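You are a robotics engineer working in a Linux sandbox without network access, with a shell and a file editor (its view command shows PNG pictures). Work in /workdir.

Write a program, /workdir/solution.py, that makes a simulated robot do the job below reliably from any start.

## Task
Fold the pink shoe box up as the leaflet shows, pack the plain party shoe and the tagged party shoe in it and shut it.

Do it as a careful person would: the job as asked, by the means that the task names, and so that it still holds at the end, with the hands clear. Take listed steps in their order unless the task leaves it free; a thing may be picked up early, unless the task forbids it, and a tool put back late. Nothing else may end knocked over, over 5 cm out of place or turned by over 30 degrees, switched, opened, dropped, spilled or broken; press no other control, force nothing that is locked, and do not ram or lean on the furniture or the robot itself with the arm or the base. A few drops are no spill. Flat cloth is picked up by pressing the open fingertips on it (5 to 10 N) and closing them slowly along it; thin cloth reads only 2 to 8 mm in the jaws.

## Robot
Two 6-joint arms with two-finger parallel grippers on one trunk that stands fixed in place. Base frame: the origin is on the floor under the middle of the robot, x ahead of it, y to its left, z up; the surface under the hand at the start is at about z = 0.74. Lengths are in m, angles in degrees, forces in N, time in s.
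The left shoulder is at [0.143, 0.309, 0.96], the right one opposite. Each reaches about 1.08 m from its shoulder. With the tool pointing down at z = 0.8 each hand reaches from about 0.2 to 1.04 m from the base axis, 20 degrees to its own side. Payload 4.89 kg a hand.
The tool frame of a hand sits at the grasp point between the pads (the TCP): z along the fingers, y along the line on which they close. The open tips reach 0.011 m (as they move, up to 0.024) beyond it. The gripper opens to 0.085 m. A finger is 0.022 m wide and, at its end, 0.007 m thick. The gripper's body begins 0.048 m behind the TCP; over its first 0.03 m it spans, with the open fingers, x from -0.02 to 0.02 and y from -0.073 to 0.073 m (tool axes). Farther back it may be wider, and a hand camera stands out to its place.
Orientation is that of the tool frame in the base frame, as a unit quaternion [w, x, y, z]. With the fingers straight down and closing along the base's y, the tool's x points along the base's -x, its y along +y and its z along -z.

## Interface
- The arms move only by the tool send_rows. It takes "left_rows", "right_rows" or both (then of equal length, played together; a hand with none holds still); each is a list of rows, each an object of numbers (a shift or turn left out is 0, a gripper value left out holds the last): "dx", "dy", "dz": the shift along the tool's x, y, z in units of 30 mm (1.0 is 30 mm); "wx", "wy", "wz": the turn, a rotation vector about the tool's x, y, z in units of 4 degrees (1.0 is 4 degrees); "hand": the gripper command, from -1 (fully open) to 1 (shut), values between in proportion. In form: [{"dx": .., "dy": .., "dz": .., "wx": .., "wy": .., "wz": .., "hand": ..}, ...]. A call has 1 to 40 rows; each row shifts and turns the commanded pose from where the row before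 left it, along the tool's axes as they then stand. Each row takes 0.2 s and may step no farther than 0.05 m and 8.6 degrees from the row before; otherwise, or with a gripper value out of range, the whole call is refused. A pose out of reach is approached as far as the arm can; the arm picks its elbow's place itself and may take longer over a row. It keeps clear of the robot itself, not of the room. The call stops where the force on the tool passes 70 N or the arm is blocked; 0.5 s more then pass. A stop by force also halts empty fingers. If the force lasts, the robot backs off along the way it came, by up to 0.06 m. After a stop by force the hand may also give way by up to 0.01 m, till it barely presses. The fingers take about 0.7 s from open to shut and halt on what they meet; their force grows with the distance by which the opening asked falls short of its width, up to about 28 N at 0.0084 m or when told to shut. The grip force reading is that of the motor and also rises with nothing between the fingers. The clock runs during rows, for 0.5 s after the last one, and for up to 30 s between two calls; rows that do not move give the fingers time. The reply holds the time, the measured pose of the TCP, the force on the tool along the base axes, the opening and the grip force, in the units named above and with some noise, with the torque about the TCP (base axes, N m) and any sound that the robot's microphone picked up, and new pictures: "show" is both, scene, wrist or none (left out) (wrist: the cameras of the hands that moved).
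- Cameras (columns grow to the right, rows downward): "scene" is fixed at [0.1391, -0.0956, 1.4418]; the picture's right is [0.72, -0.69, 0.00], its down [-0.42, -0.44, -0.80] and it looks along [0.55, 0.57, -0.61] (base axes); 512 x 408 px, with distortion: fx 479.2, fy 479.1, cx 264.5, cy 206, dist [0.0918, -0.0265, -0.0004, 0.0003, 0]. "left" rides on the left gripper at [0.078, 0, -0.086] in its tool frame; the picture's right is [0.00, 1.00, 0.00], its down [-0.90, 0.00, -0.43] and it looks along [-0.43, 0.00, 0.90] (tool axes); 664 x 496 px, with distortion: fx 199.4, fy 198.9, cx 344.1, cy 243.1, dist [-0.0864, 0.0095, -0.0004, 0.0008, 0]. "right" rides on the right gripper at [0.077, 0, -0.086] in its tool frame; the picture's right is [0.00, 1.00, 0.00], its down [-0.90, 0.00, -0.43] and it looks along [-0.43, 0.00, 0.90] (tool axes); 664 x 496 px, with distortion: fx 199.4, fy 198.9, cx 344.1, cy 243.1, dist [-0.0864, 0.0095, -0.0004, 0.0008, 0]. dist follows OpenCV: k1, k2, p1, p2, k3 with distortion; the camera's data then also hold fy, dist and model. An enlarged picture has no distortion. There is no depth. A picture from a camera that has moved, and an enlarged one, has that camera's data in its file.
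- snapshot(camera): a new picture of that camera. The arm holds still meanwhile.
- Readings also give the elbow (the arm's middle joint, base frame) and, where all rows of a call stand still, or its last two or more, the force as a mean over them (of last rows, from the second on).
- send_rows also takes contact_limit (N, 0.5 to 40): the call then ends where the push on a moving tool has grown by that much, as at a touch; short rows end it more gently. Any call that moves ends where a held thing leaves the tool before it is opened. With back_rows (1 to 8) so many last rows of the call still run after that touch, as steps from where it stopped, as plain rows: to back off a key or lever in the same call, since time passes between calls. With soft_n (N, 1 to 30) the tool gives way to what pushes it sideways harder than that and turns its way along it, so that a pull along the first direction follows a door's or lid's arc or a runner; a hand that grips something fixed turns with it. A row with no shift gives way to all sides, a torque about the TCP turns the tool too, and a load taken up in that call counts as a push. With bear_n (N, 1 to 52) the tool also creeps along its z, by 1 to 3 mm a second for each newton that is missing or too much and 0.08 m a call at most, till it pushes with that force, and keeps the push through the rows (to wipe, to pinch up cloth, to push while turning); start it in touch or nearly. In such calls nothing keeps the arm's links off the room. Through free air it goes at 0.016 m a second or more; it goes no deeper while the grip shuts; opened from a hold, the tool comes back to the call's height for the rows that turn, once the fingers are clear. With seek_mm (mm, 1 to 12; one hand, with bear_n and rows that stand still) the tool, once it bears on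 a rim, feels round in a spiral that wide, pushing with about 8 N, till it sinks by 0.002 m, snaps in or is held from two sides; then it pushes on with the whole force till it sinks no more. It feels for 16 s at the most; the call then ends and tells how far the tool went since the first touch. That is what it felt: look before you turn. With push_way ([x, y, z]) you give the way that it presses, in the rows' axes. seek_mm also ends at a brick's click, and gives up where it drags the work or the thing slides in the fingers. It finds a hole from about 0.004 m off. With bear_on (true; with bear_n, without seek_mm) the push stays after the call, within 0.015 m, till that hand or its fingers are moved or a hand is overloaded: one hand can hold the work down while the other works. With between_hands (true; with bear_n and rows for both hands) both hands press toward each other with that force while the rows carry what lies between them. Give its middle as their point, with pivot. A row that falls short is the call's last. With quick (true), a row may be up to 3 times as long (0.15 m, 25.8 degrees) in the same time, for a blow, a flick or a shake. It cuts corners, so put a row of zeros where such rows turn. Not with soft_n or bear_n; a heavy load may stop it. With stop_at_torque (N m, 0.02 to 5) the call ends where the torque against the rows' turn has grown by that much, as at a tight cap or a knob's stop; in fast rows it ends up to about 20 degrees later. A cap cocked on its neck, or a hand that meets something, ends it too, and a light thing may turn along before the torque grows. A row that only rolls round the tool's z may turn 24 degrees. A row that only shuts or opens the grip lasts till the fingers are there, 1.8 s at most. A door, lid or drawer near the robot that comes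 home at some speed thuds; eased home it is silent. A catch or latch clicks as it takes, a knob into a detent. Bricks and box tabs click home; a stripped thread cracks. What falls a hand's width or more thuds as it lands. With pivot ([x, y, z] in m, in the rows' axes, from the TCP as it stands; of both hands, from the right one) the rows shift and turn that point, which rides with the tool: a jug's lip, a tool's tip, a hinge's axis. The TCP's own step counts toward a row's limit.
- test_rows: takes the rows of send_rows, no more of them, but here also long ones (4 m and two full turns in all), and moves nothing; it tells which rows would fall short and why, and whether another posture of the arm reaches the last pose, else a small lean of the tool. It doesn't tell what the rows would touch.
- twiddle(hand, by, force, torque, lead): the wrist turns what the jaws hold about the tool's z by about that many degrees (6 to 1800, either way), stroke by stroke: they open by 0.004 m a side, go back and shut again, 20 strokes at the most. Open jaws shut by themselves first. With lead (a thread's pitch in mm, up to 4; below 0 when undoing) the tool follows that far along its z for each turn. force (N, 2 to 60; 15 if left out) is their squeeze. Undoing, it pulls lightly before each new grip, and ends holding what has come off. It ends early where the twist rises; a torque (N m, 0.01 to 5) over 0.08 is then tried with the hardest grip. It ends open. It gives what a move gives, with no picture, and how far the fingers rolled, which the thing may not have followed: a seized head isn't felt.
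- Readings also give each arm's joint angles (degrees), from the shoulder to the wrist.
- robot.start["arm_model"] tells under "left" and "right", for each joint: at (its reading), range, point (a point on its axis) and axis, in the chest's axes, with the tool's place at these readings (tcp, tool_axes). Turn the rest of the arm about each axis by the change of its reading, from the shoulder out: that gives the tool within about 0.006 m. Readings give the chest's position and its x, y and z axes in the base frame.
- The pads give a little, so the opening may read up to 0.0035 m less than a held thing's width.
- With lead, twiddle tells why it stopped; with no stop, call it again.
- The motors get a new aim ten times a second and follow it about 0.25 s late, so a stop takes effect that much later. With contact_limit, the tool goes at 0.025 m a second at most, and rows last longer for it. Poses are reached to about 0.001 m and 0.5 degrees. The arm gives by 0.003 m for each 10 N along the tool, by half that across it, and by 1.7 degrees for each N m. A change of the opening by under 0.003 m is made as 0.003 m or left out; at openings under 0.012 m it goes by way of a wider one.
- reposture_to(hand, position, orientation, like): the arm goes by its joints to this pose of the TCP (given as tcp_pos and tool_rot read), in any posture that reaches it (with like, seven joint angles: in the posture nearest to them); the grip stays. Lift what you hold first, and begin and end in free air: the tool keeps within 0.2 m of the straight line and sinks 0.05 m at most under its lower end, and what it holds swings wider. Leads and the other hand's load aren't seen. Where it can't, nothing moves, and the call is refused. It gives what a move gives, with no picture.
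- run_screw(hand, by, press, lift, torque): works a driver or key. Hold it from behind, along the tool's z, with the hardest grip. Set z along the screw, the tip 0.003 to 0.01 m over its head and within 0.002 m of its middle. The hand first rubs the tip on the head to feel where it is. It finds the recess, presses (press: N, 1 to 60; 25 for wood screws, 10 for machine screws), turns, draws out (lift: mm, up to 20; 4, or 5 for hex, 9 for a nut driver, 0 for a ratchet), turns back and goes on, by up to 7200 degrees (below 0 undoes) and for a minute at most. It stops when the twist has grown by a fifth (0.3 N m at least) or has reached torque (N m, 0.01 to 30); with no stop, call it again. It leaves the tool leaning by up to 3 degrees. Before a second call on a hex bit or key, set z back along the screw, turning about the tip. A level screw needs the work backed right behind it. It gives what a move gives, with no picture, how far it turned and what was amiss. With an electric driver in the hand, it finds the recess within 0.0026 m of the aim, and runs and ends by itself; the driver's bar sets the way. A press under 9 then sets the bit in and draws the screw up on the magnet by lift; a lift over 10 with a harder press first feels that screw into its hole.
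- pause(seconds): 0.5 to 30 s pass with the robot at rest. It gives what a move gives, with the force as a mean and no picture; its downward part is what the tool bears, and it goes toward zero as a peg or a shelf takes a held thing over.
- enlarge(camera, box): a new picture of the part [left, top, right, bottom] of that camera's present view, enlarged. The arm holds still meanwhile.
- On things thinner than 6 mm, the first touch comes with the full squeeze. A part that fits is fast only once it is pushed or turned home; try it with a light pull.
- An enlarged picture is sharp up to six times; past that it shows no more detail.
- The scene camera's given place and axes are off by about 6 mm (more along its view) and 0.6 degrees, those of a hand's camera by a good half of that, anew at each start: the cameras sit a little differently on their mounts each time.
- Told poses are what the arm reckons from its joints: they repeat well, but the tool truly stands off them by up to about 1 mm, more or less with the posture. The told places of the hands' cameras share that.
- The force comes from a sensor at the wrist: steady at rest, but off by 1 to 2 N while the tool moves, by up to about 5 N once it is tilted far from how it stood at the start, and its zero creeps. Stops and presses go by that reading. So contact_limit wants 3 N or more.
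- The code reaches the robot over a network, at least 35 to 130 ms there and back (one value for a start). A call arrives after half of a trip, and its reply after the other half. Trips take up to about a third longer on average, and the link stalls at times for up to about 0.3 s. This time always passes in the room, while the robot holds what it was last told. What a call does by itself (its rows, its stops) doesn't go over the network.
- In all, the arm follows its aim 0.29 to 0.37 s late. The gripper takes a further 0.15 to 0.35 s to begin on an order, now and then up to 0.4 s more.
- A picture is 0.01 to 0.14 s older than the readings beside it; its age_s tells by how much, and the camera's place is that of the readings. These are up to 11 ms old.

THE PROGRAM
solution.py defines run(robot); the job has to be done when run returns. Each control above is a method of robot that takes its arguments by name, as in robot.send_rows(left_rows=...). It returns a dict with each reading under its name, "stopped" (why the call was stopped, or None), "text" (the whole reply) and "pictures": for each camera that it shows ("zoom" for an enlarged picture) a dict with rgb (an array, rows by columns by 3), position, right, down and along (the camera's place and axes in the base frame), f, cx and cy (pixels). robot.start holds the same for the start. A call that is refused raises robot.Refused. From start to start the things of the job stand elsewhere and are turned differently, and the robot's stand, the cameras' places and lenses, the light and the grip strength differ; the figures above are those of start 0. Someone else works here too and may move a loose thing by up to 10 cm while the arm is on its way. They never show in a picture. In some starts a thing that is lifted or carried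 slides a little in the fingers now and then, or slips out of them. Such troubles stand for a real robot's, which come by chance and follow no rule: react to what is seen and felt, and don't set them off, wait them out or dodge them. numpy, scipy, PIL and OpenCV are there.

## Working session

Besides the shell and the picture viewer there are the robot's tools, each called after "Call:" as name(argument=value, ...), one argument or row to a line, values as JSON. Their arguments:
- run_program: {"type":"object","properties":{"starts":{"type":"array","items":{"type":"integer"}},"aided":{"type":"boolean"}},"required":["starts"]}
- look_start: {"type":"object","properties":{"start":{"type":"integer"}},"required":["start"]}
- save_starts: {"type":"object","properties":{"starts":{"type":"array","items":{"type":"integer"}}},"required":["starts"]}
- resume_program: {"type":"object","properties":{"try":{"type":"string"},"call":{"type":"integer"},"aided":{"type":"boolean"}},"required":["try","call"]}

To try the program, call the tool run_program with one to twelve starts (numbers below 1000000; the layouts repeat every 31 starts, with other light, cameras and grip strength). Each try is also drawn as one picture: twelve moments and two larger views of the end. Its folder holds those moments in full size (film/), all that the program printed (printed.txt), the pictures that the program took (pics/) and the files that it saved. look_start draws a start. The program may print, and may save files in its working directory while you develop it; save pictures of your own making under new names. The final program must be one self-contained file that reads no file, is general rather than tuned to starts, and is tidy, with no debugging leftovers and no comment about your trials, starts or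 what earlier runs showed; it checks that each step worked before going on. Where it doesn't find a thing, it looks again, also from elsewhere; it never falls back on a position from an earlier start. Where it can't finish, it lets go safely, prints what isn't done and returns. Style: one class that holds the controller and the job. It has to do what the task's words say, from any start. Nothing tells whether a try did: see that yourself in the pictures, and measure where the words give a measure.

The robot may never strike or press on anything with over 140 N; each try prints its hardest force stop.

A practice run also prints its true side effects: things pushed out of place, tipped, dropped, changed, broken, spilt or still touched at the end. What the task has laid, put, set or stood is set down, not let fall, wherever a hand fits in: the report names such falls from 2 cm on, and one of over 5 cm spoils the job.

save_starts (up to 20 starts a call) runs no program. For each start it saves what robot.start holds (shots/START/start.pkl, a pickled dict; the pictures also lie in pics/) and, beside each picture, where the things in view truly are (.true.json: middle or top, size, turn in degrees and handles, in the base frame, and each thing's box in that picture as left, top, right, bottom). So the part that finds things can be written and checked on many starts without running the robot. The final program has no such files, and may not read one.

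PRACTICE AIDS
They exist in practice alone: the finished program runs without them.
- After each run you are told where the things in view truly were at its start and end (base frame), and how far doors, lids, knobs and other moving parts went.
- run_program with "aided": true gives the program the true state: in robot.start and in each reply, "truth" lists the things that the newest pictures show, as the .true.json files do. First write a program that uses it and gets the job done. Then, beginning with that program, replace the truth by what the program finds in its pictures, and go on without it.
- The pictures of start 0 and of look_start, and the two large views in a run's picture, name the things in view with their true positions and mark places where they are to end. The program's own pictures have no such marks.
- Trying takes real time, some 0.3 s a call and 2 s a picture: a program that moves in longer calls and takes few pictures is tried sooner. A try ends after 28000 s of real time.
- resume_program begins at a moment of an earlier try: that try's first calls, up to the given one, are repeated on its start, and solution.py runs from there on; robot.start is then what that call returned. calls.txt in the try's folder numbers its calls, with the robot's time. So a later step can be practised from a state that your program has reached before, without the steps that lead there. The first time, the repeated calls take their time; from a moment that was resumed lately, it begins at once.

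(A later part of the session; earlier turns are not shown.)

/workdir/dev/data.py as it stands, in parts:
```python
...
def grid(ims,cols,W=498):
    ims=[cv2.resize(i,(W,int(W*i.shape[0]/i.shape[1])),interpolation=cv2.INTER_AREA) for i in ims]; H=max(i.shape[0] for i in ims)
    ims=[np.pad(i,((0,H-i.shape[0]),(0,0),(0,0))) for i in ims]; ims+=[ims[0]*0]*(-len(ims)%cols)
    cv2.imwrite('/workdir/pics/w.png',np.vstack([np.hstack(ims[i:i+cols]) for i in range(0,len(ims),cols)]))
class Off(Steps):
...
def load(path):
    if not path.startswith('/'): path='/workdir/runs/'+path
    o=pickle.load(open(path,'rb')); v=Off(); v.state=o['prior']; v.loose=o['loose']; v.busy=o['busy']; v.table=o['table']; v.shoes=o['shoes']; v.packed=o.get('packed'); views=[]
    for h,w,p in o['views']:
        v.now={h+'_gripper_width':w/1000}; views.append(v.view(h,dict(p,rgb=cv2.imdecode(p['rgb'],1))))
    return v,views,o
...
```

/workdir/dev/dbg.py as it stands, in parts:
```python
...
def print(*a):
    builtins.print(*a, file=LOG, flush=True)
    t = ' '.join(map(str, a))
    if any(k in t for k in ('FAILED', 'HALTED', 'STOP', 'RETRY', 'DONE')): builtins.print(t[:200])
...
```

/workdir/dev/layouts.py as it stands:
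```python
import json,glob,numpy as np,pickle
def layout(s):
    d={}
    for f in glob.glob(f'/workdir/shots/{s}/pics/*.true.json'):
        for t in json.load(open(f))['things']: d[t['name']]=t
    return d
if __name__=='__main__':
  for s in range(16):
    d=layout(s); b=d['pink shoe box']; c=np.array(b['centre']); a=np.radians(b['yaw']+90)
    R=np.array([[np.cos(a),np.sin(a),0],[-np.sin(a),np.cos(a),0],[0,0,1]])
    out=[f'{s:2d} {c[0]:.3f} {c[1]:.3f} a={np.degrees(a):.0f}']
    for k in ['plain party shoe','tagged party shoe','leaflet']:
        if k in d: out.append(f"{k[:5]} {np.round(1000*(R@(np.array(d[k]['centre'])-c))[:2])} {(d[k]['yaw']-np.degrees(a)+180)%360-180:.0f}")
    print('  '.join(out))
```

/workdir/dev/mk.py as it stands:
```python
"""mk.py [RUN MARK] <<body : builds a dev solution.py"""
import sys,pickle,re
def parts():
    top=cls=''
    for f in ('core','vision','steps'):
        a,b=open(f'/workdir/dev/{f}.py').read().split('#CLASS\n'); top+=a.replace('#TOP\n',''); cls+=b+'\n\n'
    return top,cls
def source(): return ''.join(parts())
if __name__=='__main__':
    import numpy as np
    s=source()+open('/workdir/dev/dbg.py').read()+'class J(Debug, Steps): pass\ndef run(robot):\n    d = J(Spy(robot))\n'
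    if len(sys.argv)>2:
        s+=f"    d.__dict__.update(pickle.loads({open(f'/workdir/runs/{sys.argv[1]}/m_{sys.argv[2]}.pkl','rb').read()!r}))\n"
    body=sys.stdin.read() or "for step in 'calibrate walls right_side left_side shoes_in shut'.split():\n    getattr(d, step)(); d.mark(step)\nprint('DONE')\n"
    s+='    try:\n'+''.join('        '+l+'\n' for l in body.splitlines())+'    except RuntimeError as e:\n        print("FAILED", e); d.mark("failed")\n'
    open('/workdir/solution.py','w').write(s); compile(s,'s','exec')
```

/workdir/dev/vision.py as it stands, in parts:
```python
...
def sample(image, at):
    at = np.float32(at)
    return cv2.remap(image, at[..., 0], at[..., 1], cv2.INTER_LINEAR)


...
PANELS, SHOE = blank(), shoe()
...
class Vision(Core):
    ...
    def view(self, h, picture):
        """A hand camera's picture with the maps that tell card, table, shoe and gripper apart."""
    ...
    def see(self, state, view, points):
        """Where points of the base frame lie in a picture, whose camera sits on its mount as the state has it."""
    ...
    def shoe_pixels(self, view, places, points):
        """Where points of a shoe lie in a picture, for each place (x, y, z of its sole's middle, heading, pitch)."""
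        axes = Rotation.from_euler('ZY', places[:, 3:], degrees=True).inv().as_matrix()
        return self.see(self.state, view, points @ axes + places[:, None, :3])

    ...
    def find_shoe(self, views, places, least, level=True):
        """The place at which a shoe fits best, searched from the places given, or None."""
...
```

Call:
run_program(
  starts=[32,33,35,41],
)

```text
start 32: the program ran to its end; ended at 728 s after 292 calls; force stops 0; side effects: none; picture: runs/066_start32/film.png
truly, at the start (base frame, m): pink shoe box middle [0.676, -0.088, 0.741], turned -108.0 degrees; plain party shoe middle [1.01, -0.06, 0.76], turned -57.0 degrees; pink shoe box inside top [0.68, -0.089, 0.743], turned -108.0 degrees; tagged party shoe middle [0.654, -0.376, 0.76], turned -24.0 degrees; pink shoe box right inner wall middle [0.61, -0.286, 0.741], turned to 0.0 degrees (shut 90.0, open 0.0); pink shoe box right wall top middle [0.621, -0.254, 0.741], turned to 0.0 degrees (shut 90.0, open 0.0); pink shoe box right back ear middle [0.727, -0.248, 0.741], turned to 0.0 degrees (shut 90.0, open 0.0); pink shoe box right outer wall middle [0.632, -0.221, 0.741], turned to 0.0 degrees (shut 90.0, open 0.0); pink shoe box right lid wing middle [0.829, -0.266, 0.741], turned to 0.0 degrees (shut 90.0, open 0.0); pink shoe box right front ear middle [0.539, -0.185, 0.741], turned to -0.0 degrees (shut 90.0, open 0.0); pink shoe box left front ear middle [0.625, 0.073, 0.741], turned to -0.0 degrees (shut 90.0, open 0.0); steel shank middle [0.557, -0.595, 0.779], turned 135.0 degrees; pink shoe box back wall middle [0.772, -0.12, 0.741], turned to -0.0 degrees (shut 90.0, open 0.0); pink shoe box front wall middle [0.581, -0.056, 0.741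], turned to 0.0 degrees (shut 90.0, open 0.0); pink shoe box left outer wall middle [0.72, 0.045, 0.741], turned to 0.0 degrees (shut 90.0, open 0.0); pink shoe box left wall top middle [0.732, 0.078, 0.741], turned to 0.0 degrees (shut 90.0, open 0.0)
truly, at the end (base frame, m): pink shoe box right wall top middle [0.617, -0.169, 0.805], turned to 89.4 degrees (shut 90.0, open 0.0); pink shoe box left wall top middle [0.698, 0.025, 0.805], turned to 83.8 degrees (shut 90.0, open 0.0); pink shoe box right lid wing middle [0.619, -0.162, 0.779], turned to 88.1 degrees (shut 90.0, open 0.0); pink shoe box left lid wing middle [0.694, 0.019, 0.779], turned to 87.9 degrees (shut 90.0, open 0.0); pink shoe box right outer wall middle [0.616, -0.172, 0.773], turned to 89.6 degrees (shut 90.0, open 0.0); pink shoe box right inner wall middle [0.618, -0.166, 0.774], turned to 90.9 degrees (shut 90.0, open 0.0); pink shoe box left outer wall middle [0.699, 0.028, 0.773], turned to 89.6 degrees (shut 90.0, open 0.0); pink shoe box left inner wall middle [0.696, 0.022, 0.774], turned to 96.5 degrees (shut 90.0, open 0.0); pink shoe box lid middle [0.657, -0.072, 0.803], turned to 90.2 degrees (shut 90.0, open 0.0); pink shoe box tuck flap middle [0.596, -0.046, 0.773], turned to 89.4 degrees (shut 90.0, open 0.0); pink shoe box front wall middle [0.593, -0.045, 0.773], turned to 89.1 degrees (shut 90.0, open 0.0); pink shoe box back wall middle [0.72, -0.098, 0.773], turned to 91.2 degrees (shut 90.0, open 0.0)
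truly, parts that move: pink shoe box right inner wall turns from 90 (shut) to 0 (open) degrees: 0 at the start, 0 to 129.1 on the way, 90.9 at the end; pink shoe box right wall top turns from 90 (shut) to 0 (open) degrees: 0 at the start, 0 to 93.8 on the way, 89.4 at the end; pink shoe box right back ear turns from 90 (shut) to 0 (open) degrees: 0 at the start, -66.3 to 154.7 on the way, 89.6 at the end; pink shoe box right outer wall turns from 90 (shut) to 0 (open) degrees: 0 at the start, -0.1 to 90.5 on the way, 89.6 at the end; pink shoe box right lid wing turns from 90 (shut) to 0 (open) degrees: 0 at the start, 0 to 95.9 on the way, 88.1 at the end; pink shoe box right front ear turns from 90 (shut) to 0 (open) degrees: -0 at the start, -52.7 to 157.8 on the way, 89.6 at the end; pink shoe box left front ear turns from 90 (shut) to 0 (open) degrees: -0 at the start, -52.7 to 160.3 on the way, 89.6 at the end; pink shoe box back wall turns from 90 (shut) to 0 (open) degrees: -0 at the start, -0.2 to 158.4 on the way, 91.2 at the end
The box is folded, packed and shut.

start 33: the program ran to its end; ended at 681 s after 321 calls; force stops 0; side effects: none; picture: runs/066_start33/film.png
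truly, at the start (base frame, m): pink shoe box middle [0.627, -0.085, 0.741], turned -129.0 degrees; plain party shoe middle [0.966, -0.06, 0.76], turned -65.0 degrees; pink shoe box inside top [0.63, -0.087, 0.743], turned -129.0 degrees; tagged party shoe middle [0.564, -0.384, 0.76], turned -53.0 degrees; pink shoe box left front ear middle [0.637, 0.083, 0.741], turned to -0.0 degrees (shut 90.0, open 0.0); pink shoe box front wall middle [0.55, -0.021, 0.741], turned to 0.0 degrees (shut 90.0, open 0.0); pink shoe box left outer wall middle [0.716, 0.023, 0.741], turned to 0.0 degrees (shut 90.0, open 0.0); pink shoe box left wall top middle [0.739, 0.05, 0.741], turned to 0.0 degrees (shut 90.0, open 0.0); pink shoe box right lid wing middle [0.706, -0.306, 0.741], turned to 0.0 degrees (shut 90.0, open 0.0); steel shank middle [0.486, -0.595, 0.779], turned 135.0 degrees; pink shoe box left inner wall middle [0.76, 0.077, 0.741], turned to 0.0 degrees (shut 90.0, open 0.0); pink shoe box right back ear middle [0.618, -0.253, 0.741], turned to 0.0 degrees (shut 90.0, open 0.0); pink shoe box right inner wall middle [0.494, -0.246, 0.741], turned to 0.0 degrees (shut 90.0, open 0.0); pink shoe box right wall top middle [0.516, -0.22, 0.741], turned to 0.0 degrees (shut 90.0, open 0.0); pink shoe box right front ear middle [0.464, -0.127, 0.741], turned to -0.0 degrees (shut 90.0, open 0.0); leather sole middle [0.403, -0.623, 0.782], turned 135.0 degrees
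truly, at the end (base frame, m): pink shoe box middle [0.624, -0.007, 0.741], turned -132.0 degrees; plain party shoe middle [0.966, -0.06, 0.76], turned -65.0 degrees; pink shoe box inside top [0.627, -0.01, 0.743], turned -132.0 degrees; tagged party shoe middle [0.564, -0.384, 0.76], turned -53.0 degrees; pink shoe box right lid wing middle [0.596, -0.144, 0.874], turned to 0.5 degrees (shut 90.0, open 0.0); pink shoe box tuck flap middle [0.677, -0.055, 0.967], turned to 1.1 degrees (shut 90.0, open 0.0); pink shoe box left lid wing middle [0.757, 0.035, 0.874], turned to 0.5 degrees (shut 90.0, open 0.0); pink shoe box right wall top middle [0.554, -0.086, 0.805], turned to 89.7 degrees (shut 90.0, open 0.0); pink shoe box lid middle [0.677, -0.054, 0.872], turned to -0.1 degrees (shut 90.0, open 0.0); pink shoe box left wall top middle [0.695, 0.071, 0.805], turned to 90.0 degrees (shut 90.0, open 0.0); pink shoe box right outer wall middle [0.552, -0.088, 0.773], turned to 89.6 degrees (shut 90.0, open 0.0); pink shoe box left front ear middle [0.667, 0.096, 0.772], turned to 89.6 degrees (shut 90.0, open 0.0); pink shoe box right inner wall middle [0.557, -0.083, 0.773], turned to 89.6 degrees (shut 90.0, open 0.0); pink shoe box left outer wall middle [0.697, 0.073, 0.773], turned to 89.6 degrees (shut 90.0, open 0.0); pink shoe box left inner wall middle [0.692, 0.068, 0.773], turned to 89.3 degrees (shut 90.0, open 0.0); pink shoe box front wall middle [0.573, 0.039, 0.773], turned to 89.9 degrees (shut 90.0, open 0.0)
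truly, parts that move: pink shoe box left front ear turns from 90 (shut) to 0 (open) degrees: -0 at the start, -46.3 to 160.5 on the way, 89.6 at the end; pink shoe box front wall turns from 90 (shut) to 0 (open) degrees: 0 at the start, 0 to 151.4 on the way, 89.9 at the end; pink shoe box left outer wall turns from 90 (shut) to 0 (open) degrees: 0 at the start, -0.1 to 90.5 on the way, 89.6 at the end; pink shoe box left wall top turns from 90 (shut) to 0 (open) degrees: 0 at the start, -0.8 to 91.3 on the way, 90 at the end; pink shoe box right lid wing turns from 90 (shut) to 0 (open) degrees: 0 at the start, 0 to 2.4 on the way, 0.5 at the end; pink shoe box left inner wall turns from 90 (shut) to 0 (open) degrees: 0 at the start, 0 to 132.8 on the way, 89.3 at the end; pink shoe box right back ear turns from 90 (shut) to 0 (open) degrees: 0 at the start, -66.3 to 154.6 on the way, 89.6 at the end; pink shoe box right inner wall turns from 90 (shut) to 0 (open) degrees: 0 at the start, 0 to 128 on the way, 89.6 at the end
Stopped: a shoe is not in the box. Not done: packing the shoes, shutting the lid.

start 35: the program ran to its end; ended at 748 s after 316 calls; force stops 0; side effects: none; picture: runs/066_start35/film.png
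truly, at the start (base frame, m): pink shoe box middle [0.564, -0.064, 0.741], turned -122.0 degrees; plain party shoe middle [0.923, -0.012, 0.76], turned -38.0 degrees; pink shoe box inside top [0.567, -0.066, 0.743], turned -122.0 degrees; tagged party shoe middle [0.44, -0.314, 0.76], turned -24.0 degrees; pink shoe box left front ear middle [0.55, 0.104, 0.741], turned to -0.0 degrees (shut 90.0, open 0.0); pink shoe box right back ear middle [0.577, -0.231, 0.741], turned to 0.0 degrees (shut 90.0, open 0.0); pink shoe box right inner wall middle [0.454, -0.242, 0.741], turned to 0.0 degrees (shut 90.0, open 0.0); pink shoe box left wall top middle [0.655, 0.086, 0.741], turned to 0.0 degrees (shut 90.0, open 0.0); pink shoe box left inner wall middle [0.673, 0.115, 0.741], turned to 0.0 degrees (shut 90.0, open 0.0); pink shoe box right lid wing middle [0.672, -0.272, 0.741], turned to 0.0 degrees (shut 90.0, open 0.0); pink shoe box left outer wall middle [0.637, 0.056, 0.741], turned to 0.0 degrees (shut 90.0, open 0.0); pink shoe box right wall top middle [0.472, -0.213, 0.741], turned to 0.0 degrees (shut 90.0, open 0.0); pink shoe box right outer wall middle [0.491, -0.183, 0.741], turned to 0.0 degrees (shut 90.0, open 0.0); pink shoe box front wall middle [0.478, -0.011, 0.741], turned to 0.0 degrees (shut 90.0, open 0.0); steel shank middle [0.451, -0.56, 0.779], turned 135.0 degrees; pink shoe box back wall middle [0.65, -0.116, 0.741], turned to -0.0 degrees (shut 90.0, open 0.0)
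truly, at the end (base frame, m): pink shoe box right wall top middle [0.553, -0.115, 0.805], turned to 88.8 degrees (shut 90.0, open 0.0); pink shoe box left wall top middle [0.633, 0.08, 0.805], turned to 88.3 degrees (shut 90.0, open 0.0); pink shoe box right lid wing middle [0.554, -0.107, 0.78], turned to 88.0 degrees (shut 90.0, open 0.0); pink shoe box left lid wing middle [0.629, 0.074, 0.78], turned to 87.9 degrees (shut 90.0, open 0.0); pink shoe box right outer wall middle [0.551, -0.118, 0.773], turned to 89.6 degrees (shut 90.0, open 0.0); pink shoe box right inner wall middle [0.554, -0.112, 0.774], turned to 91.5 degrees (shut 90.0, open 0.0); pink shoe box left outer wall middle [0.634, 0.083, 0.773], turned to 89.6 degrees (shut 90.0, open 0.0); pink shoe box left inner wall middle [0.631, 0.077, 0.774], turned to 92.1 degrees (shut 90.0, open 0.0); pink shoe box lid middle [0.593, -0.018, 0.803], turned to 89.8 degrees (shut 90.0, open 0.0); pink shoe box tuck flap middle [0.531, 0.008, 0.774], turned to 89.8 degrees (shut 90.0, open 0.0); pink shoe box front wall middle [0.528, 0.009, 0.773], turned to 89.1 degrees (shut 90.0, open 0.0); pink shoe box back wall middle [0.656, -0.043, 0.773], turned to 91.2 degrees (shut 90.0, open 0.0); leaflet middle [0.898, -0.354, 0.873], turned -135.0 degrees
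truly, parts that move: pink shoe box left front ear turns from 90 (shut) to 0 (open) degrees: -0 at the start, -46.4 to 159.5 on the way, 89.6 at the end; pink shoe box right back ear turns from 90 (shut) to 0 (open) degrees: 0 at the start, -59.7 to 153.1 on the way, 89.6 at the end; pink shoe box right inner wall turns from 90 (shut) to 0 (open) degrees: 0 at the start, 0 to 123.6 on the way, 91.5 at the end; pink shoe box left wall top turns from 90 (shut) to 0 (open) degrees: 0 at the start, -0.8 to 92.7 on the way, 88.3 at the end; pink shoe box left inner wall turns from 90 (shut) to 0 (open) degrees: 0 at the start, 0 to 133.5 on the way, 92.1 at the end; pink shoe box right lid wing turns from 90 (shut) to 0 (open) degrees: 0 at the start, -0.4 to 94.7 on the way, 88 at the end; pink shoe box left outer wall turns from 90 (shut) to 0 (open) degrees: 0 at the start, 0 to 90.6 on the way, 89.6 at the end; pink shoe box right wall top turns from 90 (shut) to 0 (open) degrees: 0 at the start, 0 to 93.1 on the way, 88.8 at the end
The box is folded, packed and shut.

start 41: the program ran to its end; ended at 723 s after 303 calls; force stops 0; side effects: none; picture: runs/066_start41/film.png
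truly, at the start (base frame, m): pink shoe box middle [0.659, -0.012, 0.741], turned -126.0 degrees; plain party shoe middle [0.974, 0.12, 0.76], turned -64.0 degrees; pink shoe box inside top [0.663, -0.014, 0.743], turned -126.0 degrees; tagged party shoe middle [0.6, -0.288, 0.76], turned -12.0 degrees; pink shoe box left front ear middle [0.657, 0.157, 0.741], turned to -0.0 degrees (shut 90.0, open 0.0); pink shoe box front wall middle [0.578, 0.047, 0.741], turned to 0.0 degrees (shut 90.0, open 0.0); pink shoe box right inner wall middle [0.538, -0.182, 0.741], turned to 0.0 degrees (shut 90.0, open 0.0); pink shoe box left outer wall middle [0.741, 0.102, 0.741], turned to 0.0 degrees (shut 90.0, open 0.0); pink shoe box left wall top middle [0.761, 0.131, 0.741], turned to 0.0 degrees (shut 90.0, open 0.0); pink shoe box right wall top middle [0.558, -0.154, 0.741], turned to 0.0 degrees (shut 90.0, open 0.0); pink shoe box right back ear middle [0.661, -0.18, 0.741], turned to 0.0 degrees (shut 90.0, open 0.0); pink shoe box left inner wall middle [0.781, 0.159, 0.741], turned to 0.0 degrees (shut 90.0, open 0.0); pink shoe box right outer wall middle [0.578, -0.126, 0.741], turned to 0.0 degrees (shut 90.0, open 0.0); steel shank middle [0.557, -0.524, 0.779], turned 135.0 degrees; pink shoe box right lid wing middle [0.753, -0.227, 0.741], turned to 0.0 degrees (shut 90.0, open 0.0); leather sole middle [0.473, -0.552, 0.782], turned 135.0 degrees
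truly, at the end (base frame, m): pink shoe box right wall top middle [0.598, -0.115, 0.805], turned to 84.3 degrees (shut 90.0, open 0.0); pink shoe box left wall top middle [0.678, 0.08, 0.805], turned to 89.1 degrees (shut 90.0, open 0.0); pink shoe box right lid wing middle [0.6, -0.107, 0.779], turned to 88.9 degrees (shut 90.0, open 0.0); pink shoe box left lid wing middle [0.674, 0.073, 0.779], turned to 87.9 degrees (shut 90.0, open 0.0); pink shoe box right outer wall middle [0.597, -0.118, 0.773], turned to 89.6 degrees (shut 90.0, open 0.0); pink shoe box right inner wall middle [0.6, -0.111, 0.774], turned to 95.2 degrees (shut 90.0, open 0.0); pink shoe box left outer wall middle [0.679, 0.083, 0.773], turned to 89.6 degrees (shut 90.0, open 0.0); pink shoe box left inner wall middle [0.677, 0.077, 0.774], turned to 91.3 degrees (shut 90.0, open 0.0); pink shoe box lid middle [0.638, -0.018, 0.803], turned to 90.3 degrees (shut 90.0, open 0.0); pink shoe box tuck flap middle [0.577, 0.008, 0.773], turned to 89.4 degrees (shut 90.0, open 0.0); pink shoe box front wall middle [0.574, 0.009, 0.773], turned to 89.2 degrees (shut 90.0, open 0.0); pink shoe box back wall middle [0.701, -0.043, 0.773], turned to 91.2 degrees (shut 90.0, open 0.0); steel shank middle [0.557, -0.524, 0.779], turned 135.0 degrees
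truly, parts that move: pink shoe box left front ear turns from 90 (shut) to 0 (open) degrees: -0 at the start, -48.3 to 159.4 on the way, 89.6 at the end; pink shoe box front wall turns from 90 (shut) to 0 (open) degrees: 0 at the start, 0 to 151.9 on the way, 89.2 at the end; pink shoe box right inner wall turns from 90 (shut) to 0 (open) degrees: 0 at the start, 0 to 125.3 on the way, 95.2 at the end; pink shoe box left outer wall turns from 90 (shut) to 0 (open) degrees: 0 at the start, 0 to 90.5 on the way, 89.6 at the end; pink shoe box left wall top turns from 90 (shut) to 0 (open) degrees: 0 at the start, -0.7 to 94 on the way, 89.1 at the end; pink shoe box right wall top turns from 90 (shut) to 0 (open) degrees: 0 at the start, 0 to 88.2 on the way, 84.3 at the end; pink shoe box right back ear turns from 90 (shut) to 0 (open) degrees: 0 at the start, -61.4 to 157.4 on the way, 89.6 at the end; pink shoe box left inner wall turns from 90 (shut) to 0 (open) degrees: 0 at the start, 0 to 131.4 on the way, 91.3 at the end
The box is folded, packed and shut.
```

```bash
cd /workdir/runs; sed -n '200,232p' 066_start33/calls.txt | cut -c1-200; ls 066_start33/pics | tail -5; cd ../dev; python3 - <<'EOF'
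import pickle,glob
for run in ('065_start12','065_start9','065_start8'):
    print(run); last=None
    for f in sorted(glob.glob(f'/workdir/runs/{run}/b_*.pkl')):
        t=pickle.load(open(f,'rb'))['truth']
        x=[t.get(k) for k in ('left top','left inner','right top','right inner')]
        if int(f[-7:-4])>130 and x!=last: print(' ',f[-7:-4],x,'lid',t.get('lid'),'tuck',t.get('tuck'))
        last=x
EOF
```

```text
200 507.9 s send_rows
201 509.4 s send_rows
202 510.7 s send_rows
203 514.2 s send_rows
204 514.3 s snapshot
205 514.4 s snapshot
206 517.1 s send_rows
207 517.2 s snapshot
208 520.1 s send_rows
209 520.2 s snapshot
210 523.2 s send_rows
211 523.2 s snapshot
212 526.1 s send_rows
213 526.2 s snapshot
214 529.0 s send_rows
215 529.1 s snapshot
216 532.0 s send_rows
217 532.1 s snapshot
218 534.9 s send_rows
219 535.0 s snapshot
220 537.9 s send_rows
221 538.0 s snapshot
222 540.8 s send_rows
223 540.8 s snapshot
224 543.0 s send_rows
225 544.5 s send_rows
226 547.2 s send_rows
227 547.2 s snapshot
228 547.3 s snapshot
229 550.2 s send_rows
230 550.2 s snapshot
231 553.2 s send_rows
232 553.2 s snapshot
359_left.png
364_left.json
364_left.png
365_right.json
365_right.png
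065_start12
  138 [-0.6, None, 87.0, 92.3] lid -0.0 tuck 1.2
  141 [None, None, 87.0, 92.3] lid -0.0 tuck 1.2
  149 [-0.6, None, 86.9, 92.5] lid -0.1 tuck 1.2
  152 [None, None, 86.9, 92.5] lid -0.1 tuck 1.2
  156 [None, None, 86.8, 92.5] lid -0.1 tuck None
  162 [None, None, 86.8, 92.6] lid -0.1 tuck None
  168 [None, None, 86.7, 92.6] lid -0.1 tuck None
  192 [89.7, 89.7, 86.6, 92.7] lid -0.1 tuck 1.1
  195 [89.7, 89.7, 86.6, None] lid -0.1 tuck 1.1
  203 [89.6, 89.8, 86.5, 92.8] lid -0.1 tuck 1.1
  213 [89.5, 89.8, 86.5, 92.9] lid 0.0 tuck None
  230 [89.4, 90.0, 86.3, 93.0] lid -0.0 tuck 1.1
  247 [89.3, 90.0, 86.2, 93.1] lid 0.3 tuck 0.8
  250 [89.3, 90.0, 86.2, None] lid 0.3 tuck 0.8
  258 [89.2, 90.1, 86.2, 93.2] lid 0.3 tuck 0.8
  271 [89.2, None, 86.1, 93.2] lid 1.4 tuck 47.3
  274 [89.2, 90.1, 86.1, 93.2] lid None tuck 47.3
  282 [88.9, None, 85.9, 93.4] lid 44.3 tuck 47.3
  300 [86.7, 93.6, 84.1, 95.9] lid None tuck None
065_start9
  138 [-0.5, None, 87.2, 92.1] lid 0.2 tuck 1.2
  141 [None, None, 87.2, 92.1] lid 0.2 tuck 1.2
  149 [-0.5, None, 87.1, 92.2] lid 0.1 tuck 1.2
  152 [None, None, 87.1, 92.2] lid 0.1 tuck 1.2
  162 [None, None, 87.0, 92.3] lid 0.1 tuck None
  168 [None, None, 87.0, 92.4] lid 0.1 tuck None
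  192 [87.7, 91.7, 86.9, 92.5] lid 0.1 tuck 1.1
  195 [87.7, 91.7, 86.9, None] lid 0.1 tuck 1.1
  203 [87.7, 91.7, 86.8, 92.5] lid 0.2 tuck 1.1
  206 [87.7, 91.7, 86.8, None] lid 0.2 tuck 1.1
  214 [87.6, 91.7, 86.8, 92.6] lid 0.2 tuck 1.1
  217 [87.6, 91.7, 86.8, None] lid 0.2 tuck 1.1
  225 [87.6, 91.7, 86.8, 92.6] lid 0.2 tuck 1.1
  235 [87.6, 91.7, 86.8, None] lid 0.2 tuck 1.1
  242 [87.6, 91.8, 86.8, 92.6] lid 0.2 tuck 1.1
  252 [87.2, None, 86.4, 92.9] lid 0.4 tuck 1.1
  262 [87.2, 92.1, 86.4, 92.9] lid 0.4 tuck 1.1
  272 [87.2, 92.1, 86.4, None] lid 0.3 tuck 1.1
  280 [87.2, 92.2, 86.3, 93.0] lid 0.3 tuck 1.1
  293 [87.1, None, 86.3, 93.0] lid 1.3 tuck 47.0
  296 [87.1, 92.2, 86.3, 93.0] lid None tuck 47.0
  304 [86.9, None, 86.1, 93.2] lid 44.3 tuck 47.0
  322 [84.6, 95.5, 84.4, 95.0] lid None tuck None
065_start8
  139 [-0.6, None, 89.0, 90.4] lid 0.1 tuck 1.2
  142 [None, None, 89.0, 90.4] lid 0.1 tuck 1.2
  150 [-0.6, None, 88.9, 90.4] lid 0.0 tuck 1.2
  153 [None, None, 88.9, 90.4] lid 0.0 tuck 1.2
  163 [None, None, 88.8, 90.5] lid 0.0 tuck None
  169 [None, None, 88.8, 90.6] lid -0.0 tuck None
  194 [90.4, 89.0, 88.6, 90.7] lid 0.1 tuck 1.0
  197 [90.4, 89.0, 88.6, None] lid 0.1 tuck 1.0
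  205 [90.3, 89.0, 88.6, 90.8] lid -0.0 tuck 1.0
  232 [90.1, None, 88.3, 91.0] lid 0.1 tuck 1.0
  242 [90.1, 89.3, 88.3, 91.0] lid 0.1 tuck 1.0
  252 [90.1, 89.3, 88.3, None] lid 0.1 tuck 1.0
  260 [90.0, 89.4, 88.3, 91.1] lid 0.1 tuck 1.0
  273 [89.9, None, 88.2, 91.1] lid 1.4 tuck 46.7
  276 [89.9, 89.4, 88.2, 91.1] lid None tuck 46.7
  284 [89.8, None, 88.1, 91.2] lid 44.8 tuck 46.7
  302 [86.9, 93.5, 86.3, 93.3] lid None tuck None
```

```bash
cd /workdir/dev; ls ../runs/066_start33/pics | grep png | sed -n '44,56p' | tr '\n' ' '; python3 - <<'EOF'
from data import *
import os
fs=sorted(glob.glob('/workdir/runs/066_start33/pics/*.png'))
n=[l.split() for l in open('/workdir/runs/066_start33/calls.txt') if 'snapshot' in l]
print(len(fs),len(n))
k=[i for i,l in enumerate(n) if l[0]=='207'][0]+len(fs)-len(n)
print(fs[k:k+4])
grid([cv2.imread(f)[:380] for f in fs[k:k+4]],2,664)
EOF
```

```text
232_left.png 233_right.png 235_left.png 236_right.png 243_left.png 244_right.png 247_left.png 249_left.png 251_left.png 253_left.png 255_left.png 257_left.png 259_left.png 104 101
['/workdir/runs/066_start33/pics/247_left.png', '/workdir/runs/066_start33/pics/249_left.png', '/workdir/runs/066_start33/pics/251_left.png', '/workdir/runs/066_start33/pics/253_left.png']
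```

View /workdir/pics/w.png

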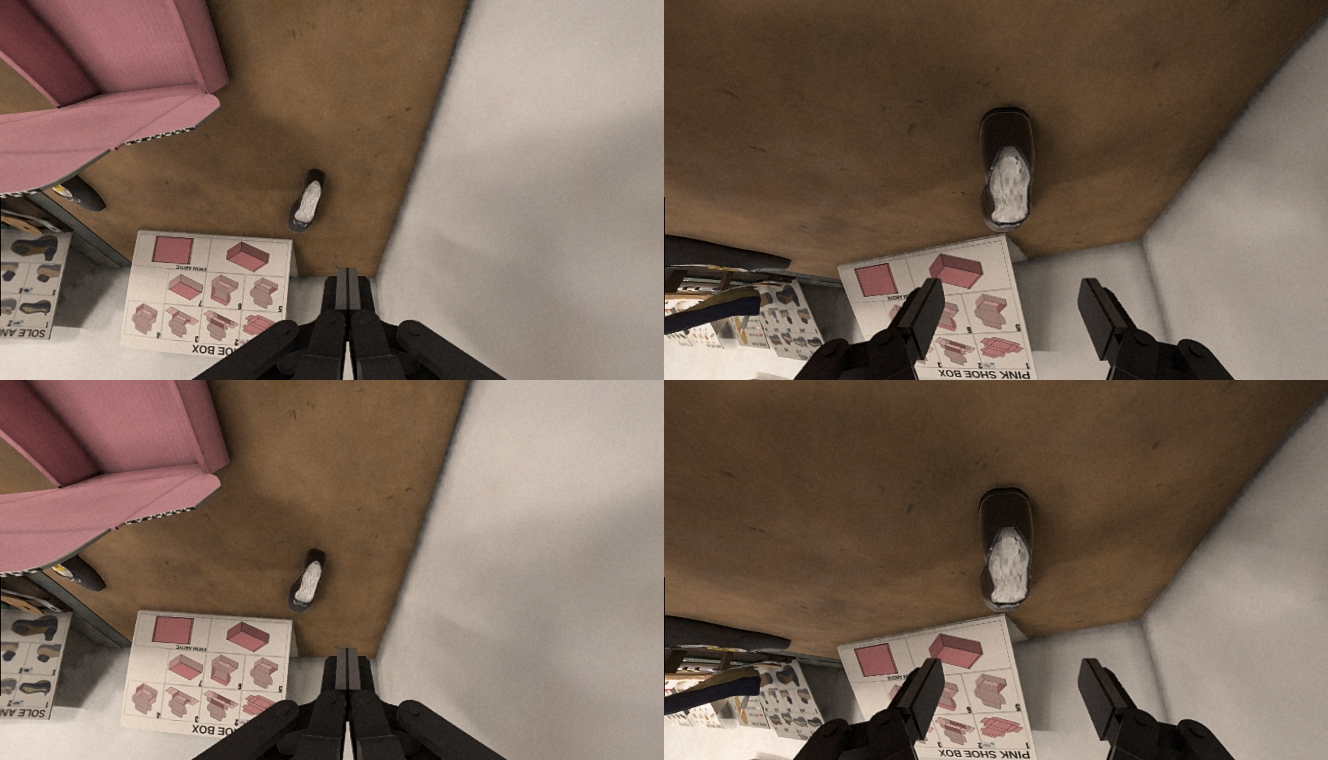

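```bash
cd /workdir/dev; cat >> data.py <<'EOF'
def pic(v,run,name,width=0):
    import json
    c=json.load(open(f'/workdir/runs/{run}/pics/{name}.json')); h=name.split('_')[1]
    v.now={h+'_gripper_width':width/1000}
    return v.view(h,{**{k:c[k] for k in ('position','right','down','along','f','fy','cx','cy','dist')},'rgb':cv2.imread(f'/workdir/runs/{run}/pics/{name}.png')[:,:,::-1]})
def shoe_im(v,w,pl,k=4,r=70):
    im=cv2.resize(np.ascontiguousarray(w['rgb'][:,:,::-1]),None,fx=k,fy=k,interpolation=cv2.INTER_CUBIC)
    im=np.uint8(255*(im/255)**.6)
    for c,P in zip(((0,255,0),(0,0,255),(255,255,0)),SHOE.values()):
        for q in v.shoe_pixels(w,pl[None],P)[0]: cv2.circle(im,tuple(np.int32((q+.5)*k)),2,c,-1)
    c=np.int32(v.see(v.state,w,pl[:3]+20*Z)*k); r*=k
    return np.pad(im,((r,r),(r,r),(0,0)))[c[1]:c[1]+2*r,c[0]:c[0]+2*r]
EOF
python3 - <<'EOF'
from data import *
v=Off(); v.state=dict(x=624,y=-7,angle=-42); v.packed=None
ims=[]
for n,wd in (('247_left',0),('249_left',80)):
    w=pic(v,'066_start33',n,wd)
    pl=np.array([(966+a,-60+b,740,-65+c,0) for a in range(-60,61,15) for b in range(-60,61,15) for c in range(0,360,20)],float)
    v.find_shoe([w],pl,0); print(v.score,v.got)
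    for k,P in SHOE.items():
        at=v.shoe_pixels(w,v.got[None],P); print(' ',k,sample(w['maps'],at).mean(1).round(2).tolist(),np.exp(sample(w['maps'],at)[...,0].mean()))
    ims.append(shoe_im(v,w,v.got,r=80))
    g=dict(w,rgb=np.uint8(np.dstack([w['maps'][...,1]*255]*3))); ims.append(shoe_im(v,g,v.got,r=80))
grid(ims,4,350)
EOF
grep -h " shoe " ../runs/06[345]*/log.txt | awk '$6==0||$7==0' | awk '{print $3}' | sort -n | tr '\n' ' '
```

```text
1.8997476 [964.  -58.  740.  -66.6   0. ]
  stuffing [[5.039999961853027, 0.0, 0.0]] 154.34117
  upper [[4.039999961853027, 0.14000000059604645, 0.14000000059604645]] 56.938145
  ring [[4.0, 0.7599999904632568, 0.7599999904632568]] 54.79159
1.0675786 [950.  -21.  740.  118.2   0. ]
  stuffing [[4.889999866485596, 0.0, 0.0]] 133.58037
  upper [[3.9200000762939453, 0.019999999552965164, 0.019999999552965164]] 50.33254
  ring [[4.099999904632568, 0.07999999821186066, 0.07999999821186066]] 60.13543
0.15 0.72 0.89 0.91 0.92 1.11 1.11 1.13 1.20 1.24 1.25 1.27 1.32 1.35 1.37 1.39 1.39 1.40 1.43 1.43 1.44 1.46 1.46 1.47 1.47 1.47 1.48 1.48 1.50 1.51 1.54 1.54 1.54 1.55 1.57 1.57 1.58 1.59 1.62 1.62 1.63 1.64 1.65 1.66 1.66 1.66 1.67 1.67 1.68 1.68 1.68 1.68 1.68 1.73 1.73 1.76 1.76 1.80 1.80 1.80 1.80 1.81 1.83 1.83 1.84 1.84 1.85 1.85 1.85 1.85 1.86 1.86 1.87 1.87 1.88 1.89 1.89 1.89 1.92 1.93 1.94 1.95 1.97 1.97 1.97 1.97 1.99 1.99 2.01 2.04 2.07 2.08 2.12 2.13 2.14 2.14 2.16 2.16 2.16 2.18 2.19 2.20 
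```

View /workdir/pics/w.png

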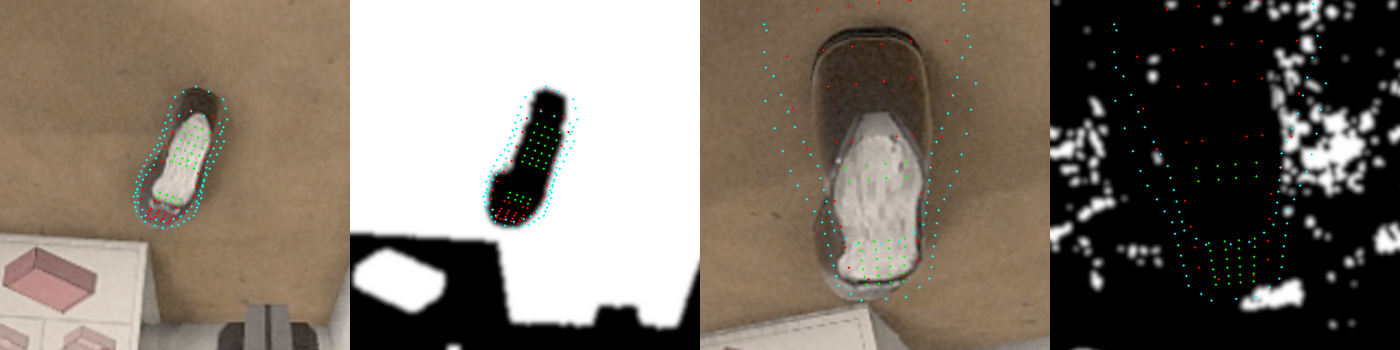

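```bash
cd /workdir/dev; python3 - <<'EOF'
from data import *
ims=[]
for n in ('247_left','249_left'):
    rgb=cv2.imread(f'/workdir/runs/066_start33/pics/{n}.png')[:,:,::-1]
    soft=cv2.GaussianBlur(np.float32(rgb),(0,0),1)+6; r,g,b=np.log(soft).transpose(2,0,1)
    w=r-b; t=r+b-2*g
    print(n,'ref',np.median(w[-50:,300:390]),np.median(soft[-50:,300:390],(0,1)),'table',np.median(w[60:140,380:420]),np.median(t[60:140,380:420]),np.median(soft[60:140,380:420],(0,1)),'wall',np.median(w[200:280,600:650]))
    im=np.uint8(255*(rgb[:,:,::-1]/255)**.6).copy(); cv2.rectangle(im,(300,446),(390,495),(0,255,0)); ims.append(im)
grid(ims,2,600)
# statistics over all saved views
out={}
for f in sorted(glob.glob('/workdir/runs/06[345]*/s_*.pkl')):
    o=pickle.load(open(f,'rb'))
    for h,wd,p in o['views']:
        rgb=cv2.imdecode(p['rgb'],1); soft=cv2.GaussianBlur(np.float32(rgb),(0,0),1)+6; r,g,b=np.log(soft).transpose(2,0,1); w=r-b
        out.setdefault((f.split('/')[3],h),{}).setdefault(wd>60,[]).append(np.median(w[-50:,300:390]))
for k,d in out.items(): print(k[0],k[1][0],*[f"{'open' if o else 'shut'} {min(x):.2f}..{max(x):.2f}" for o,x in sorted(d.items())],end=' | ' if k[1]=='left' else '\n')
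EOF
```

```text
247_left ref 0.21243012 [28.7 26.  23.4] table 0.63656807 -0.087323666 [118.6  89.9  62.3] wall 0.14384246
249_left ref 0.45100677 [24.2 19.3 15.5] table 0.6344886 -0.08580351 [94.6 71.8 50. ] wall 0.1480794
063_start3 l shut 0.07..0.11 open 0.09..0.09 | 063_start3 r shut -0.06..-0.01 open -0.05..-0.05
063_start5 l shut -0.03..-0.00 | 063_start5 r shut -0.11..-0.07
063_start6 l shut 0.06..0.14 open 0.11..0.11 | 063_start6 r shut 0.10..0.18 open 0.13..0.13
063_start7 l shut 0.01..0.07 open 0.30..0.31 | 063_start7 r shut -0.02..0.00 open 0.08..0.08
064_start11 l shut -0.06..0.00 open -0.02..-0.01 | 064_start11 r shut -0.00..0.08 open 0.02..0.02
064_start12 l shut -0.10..-0.03 | 064_start12 r shut 0.08..0.10
064_start13 l shut -0.11..-0.03 open 0.05..0.05 | 064_start13 r shut -0.15..-0.03 open -0.08..-0.08
064_start14 l shut -0.00..0.06 open 0.18..0.18 | 064_start14 r shut -0.02..0.02 open -0.01..-0.01
064_start15 l shut -0.06..0.05 open 0.03..0.03 | 064_start15 r shut -0.16..-0.01 open -0.09..0.08
064_start36 l shut -0.06..0.02 open 0.12..0.12 | 064_start36 r shut -0.11..0.00 open -0.03..-0.03
064_start8 l shut 0.14..0.19 open 0.30..0.30 | 064_start8 r shut 0.01..0.06
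065_start12 l shut -0.12..-0.04 open 0.11..0.11 | 065_start12 r shut 0.05..0.13 open 0.08..0.08
065_start15 l shut -0.06..0.05 open 0.06..0.06 | 065_start15 r shut -0.11..-0.02 open -0.07..-0.07
065_start8 l shut 0.14..0.19 open 0.16..0.16 | 065_start8 r shut 0.02..0.09 open 0.09..0.09
065_start9 l shut 0.06..0.10 open 0.22..0.22 | 065_start9 r shut 0.03..0.06 open 0.06..0.06
```

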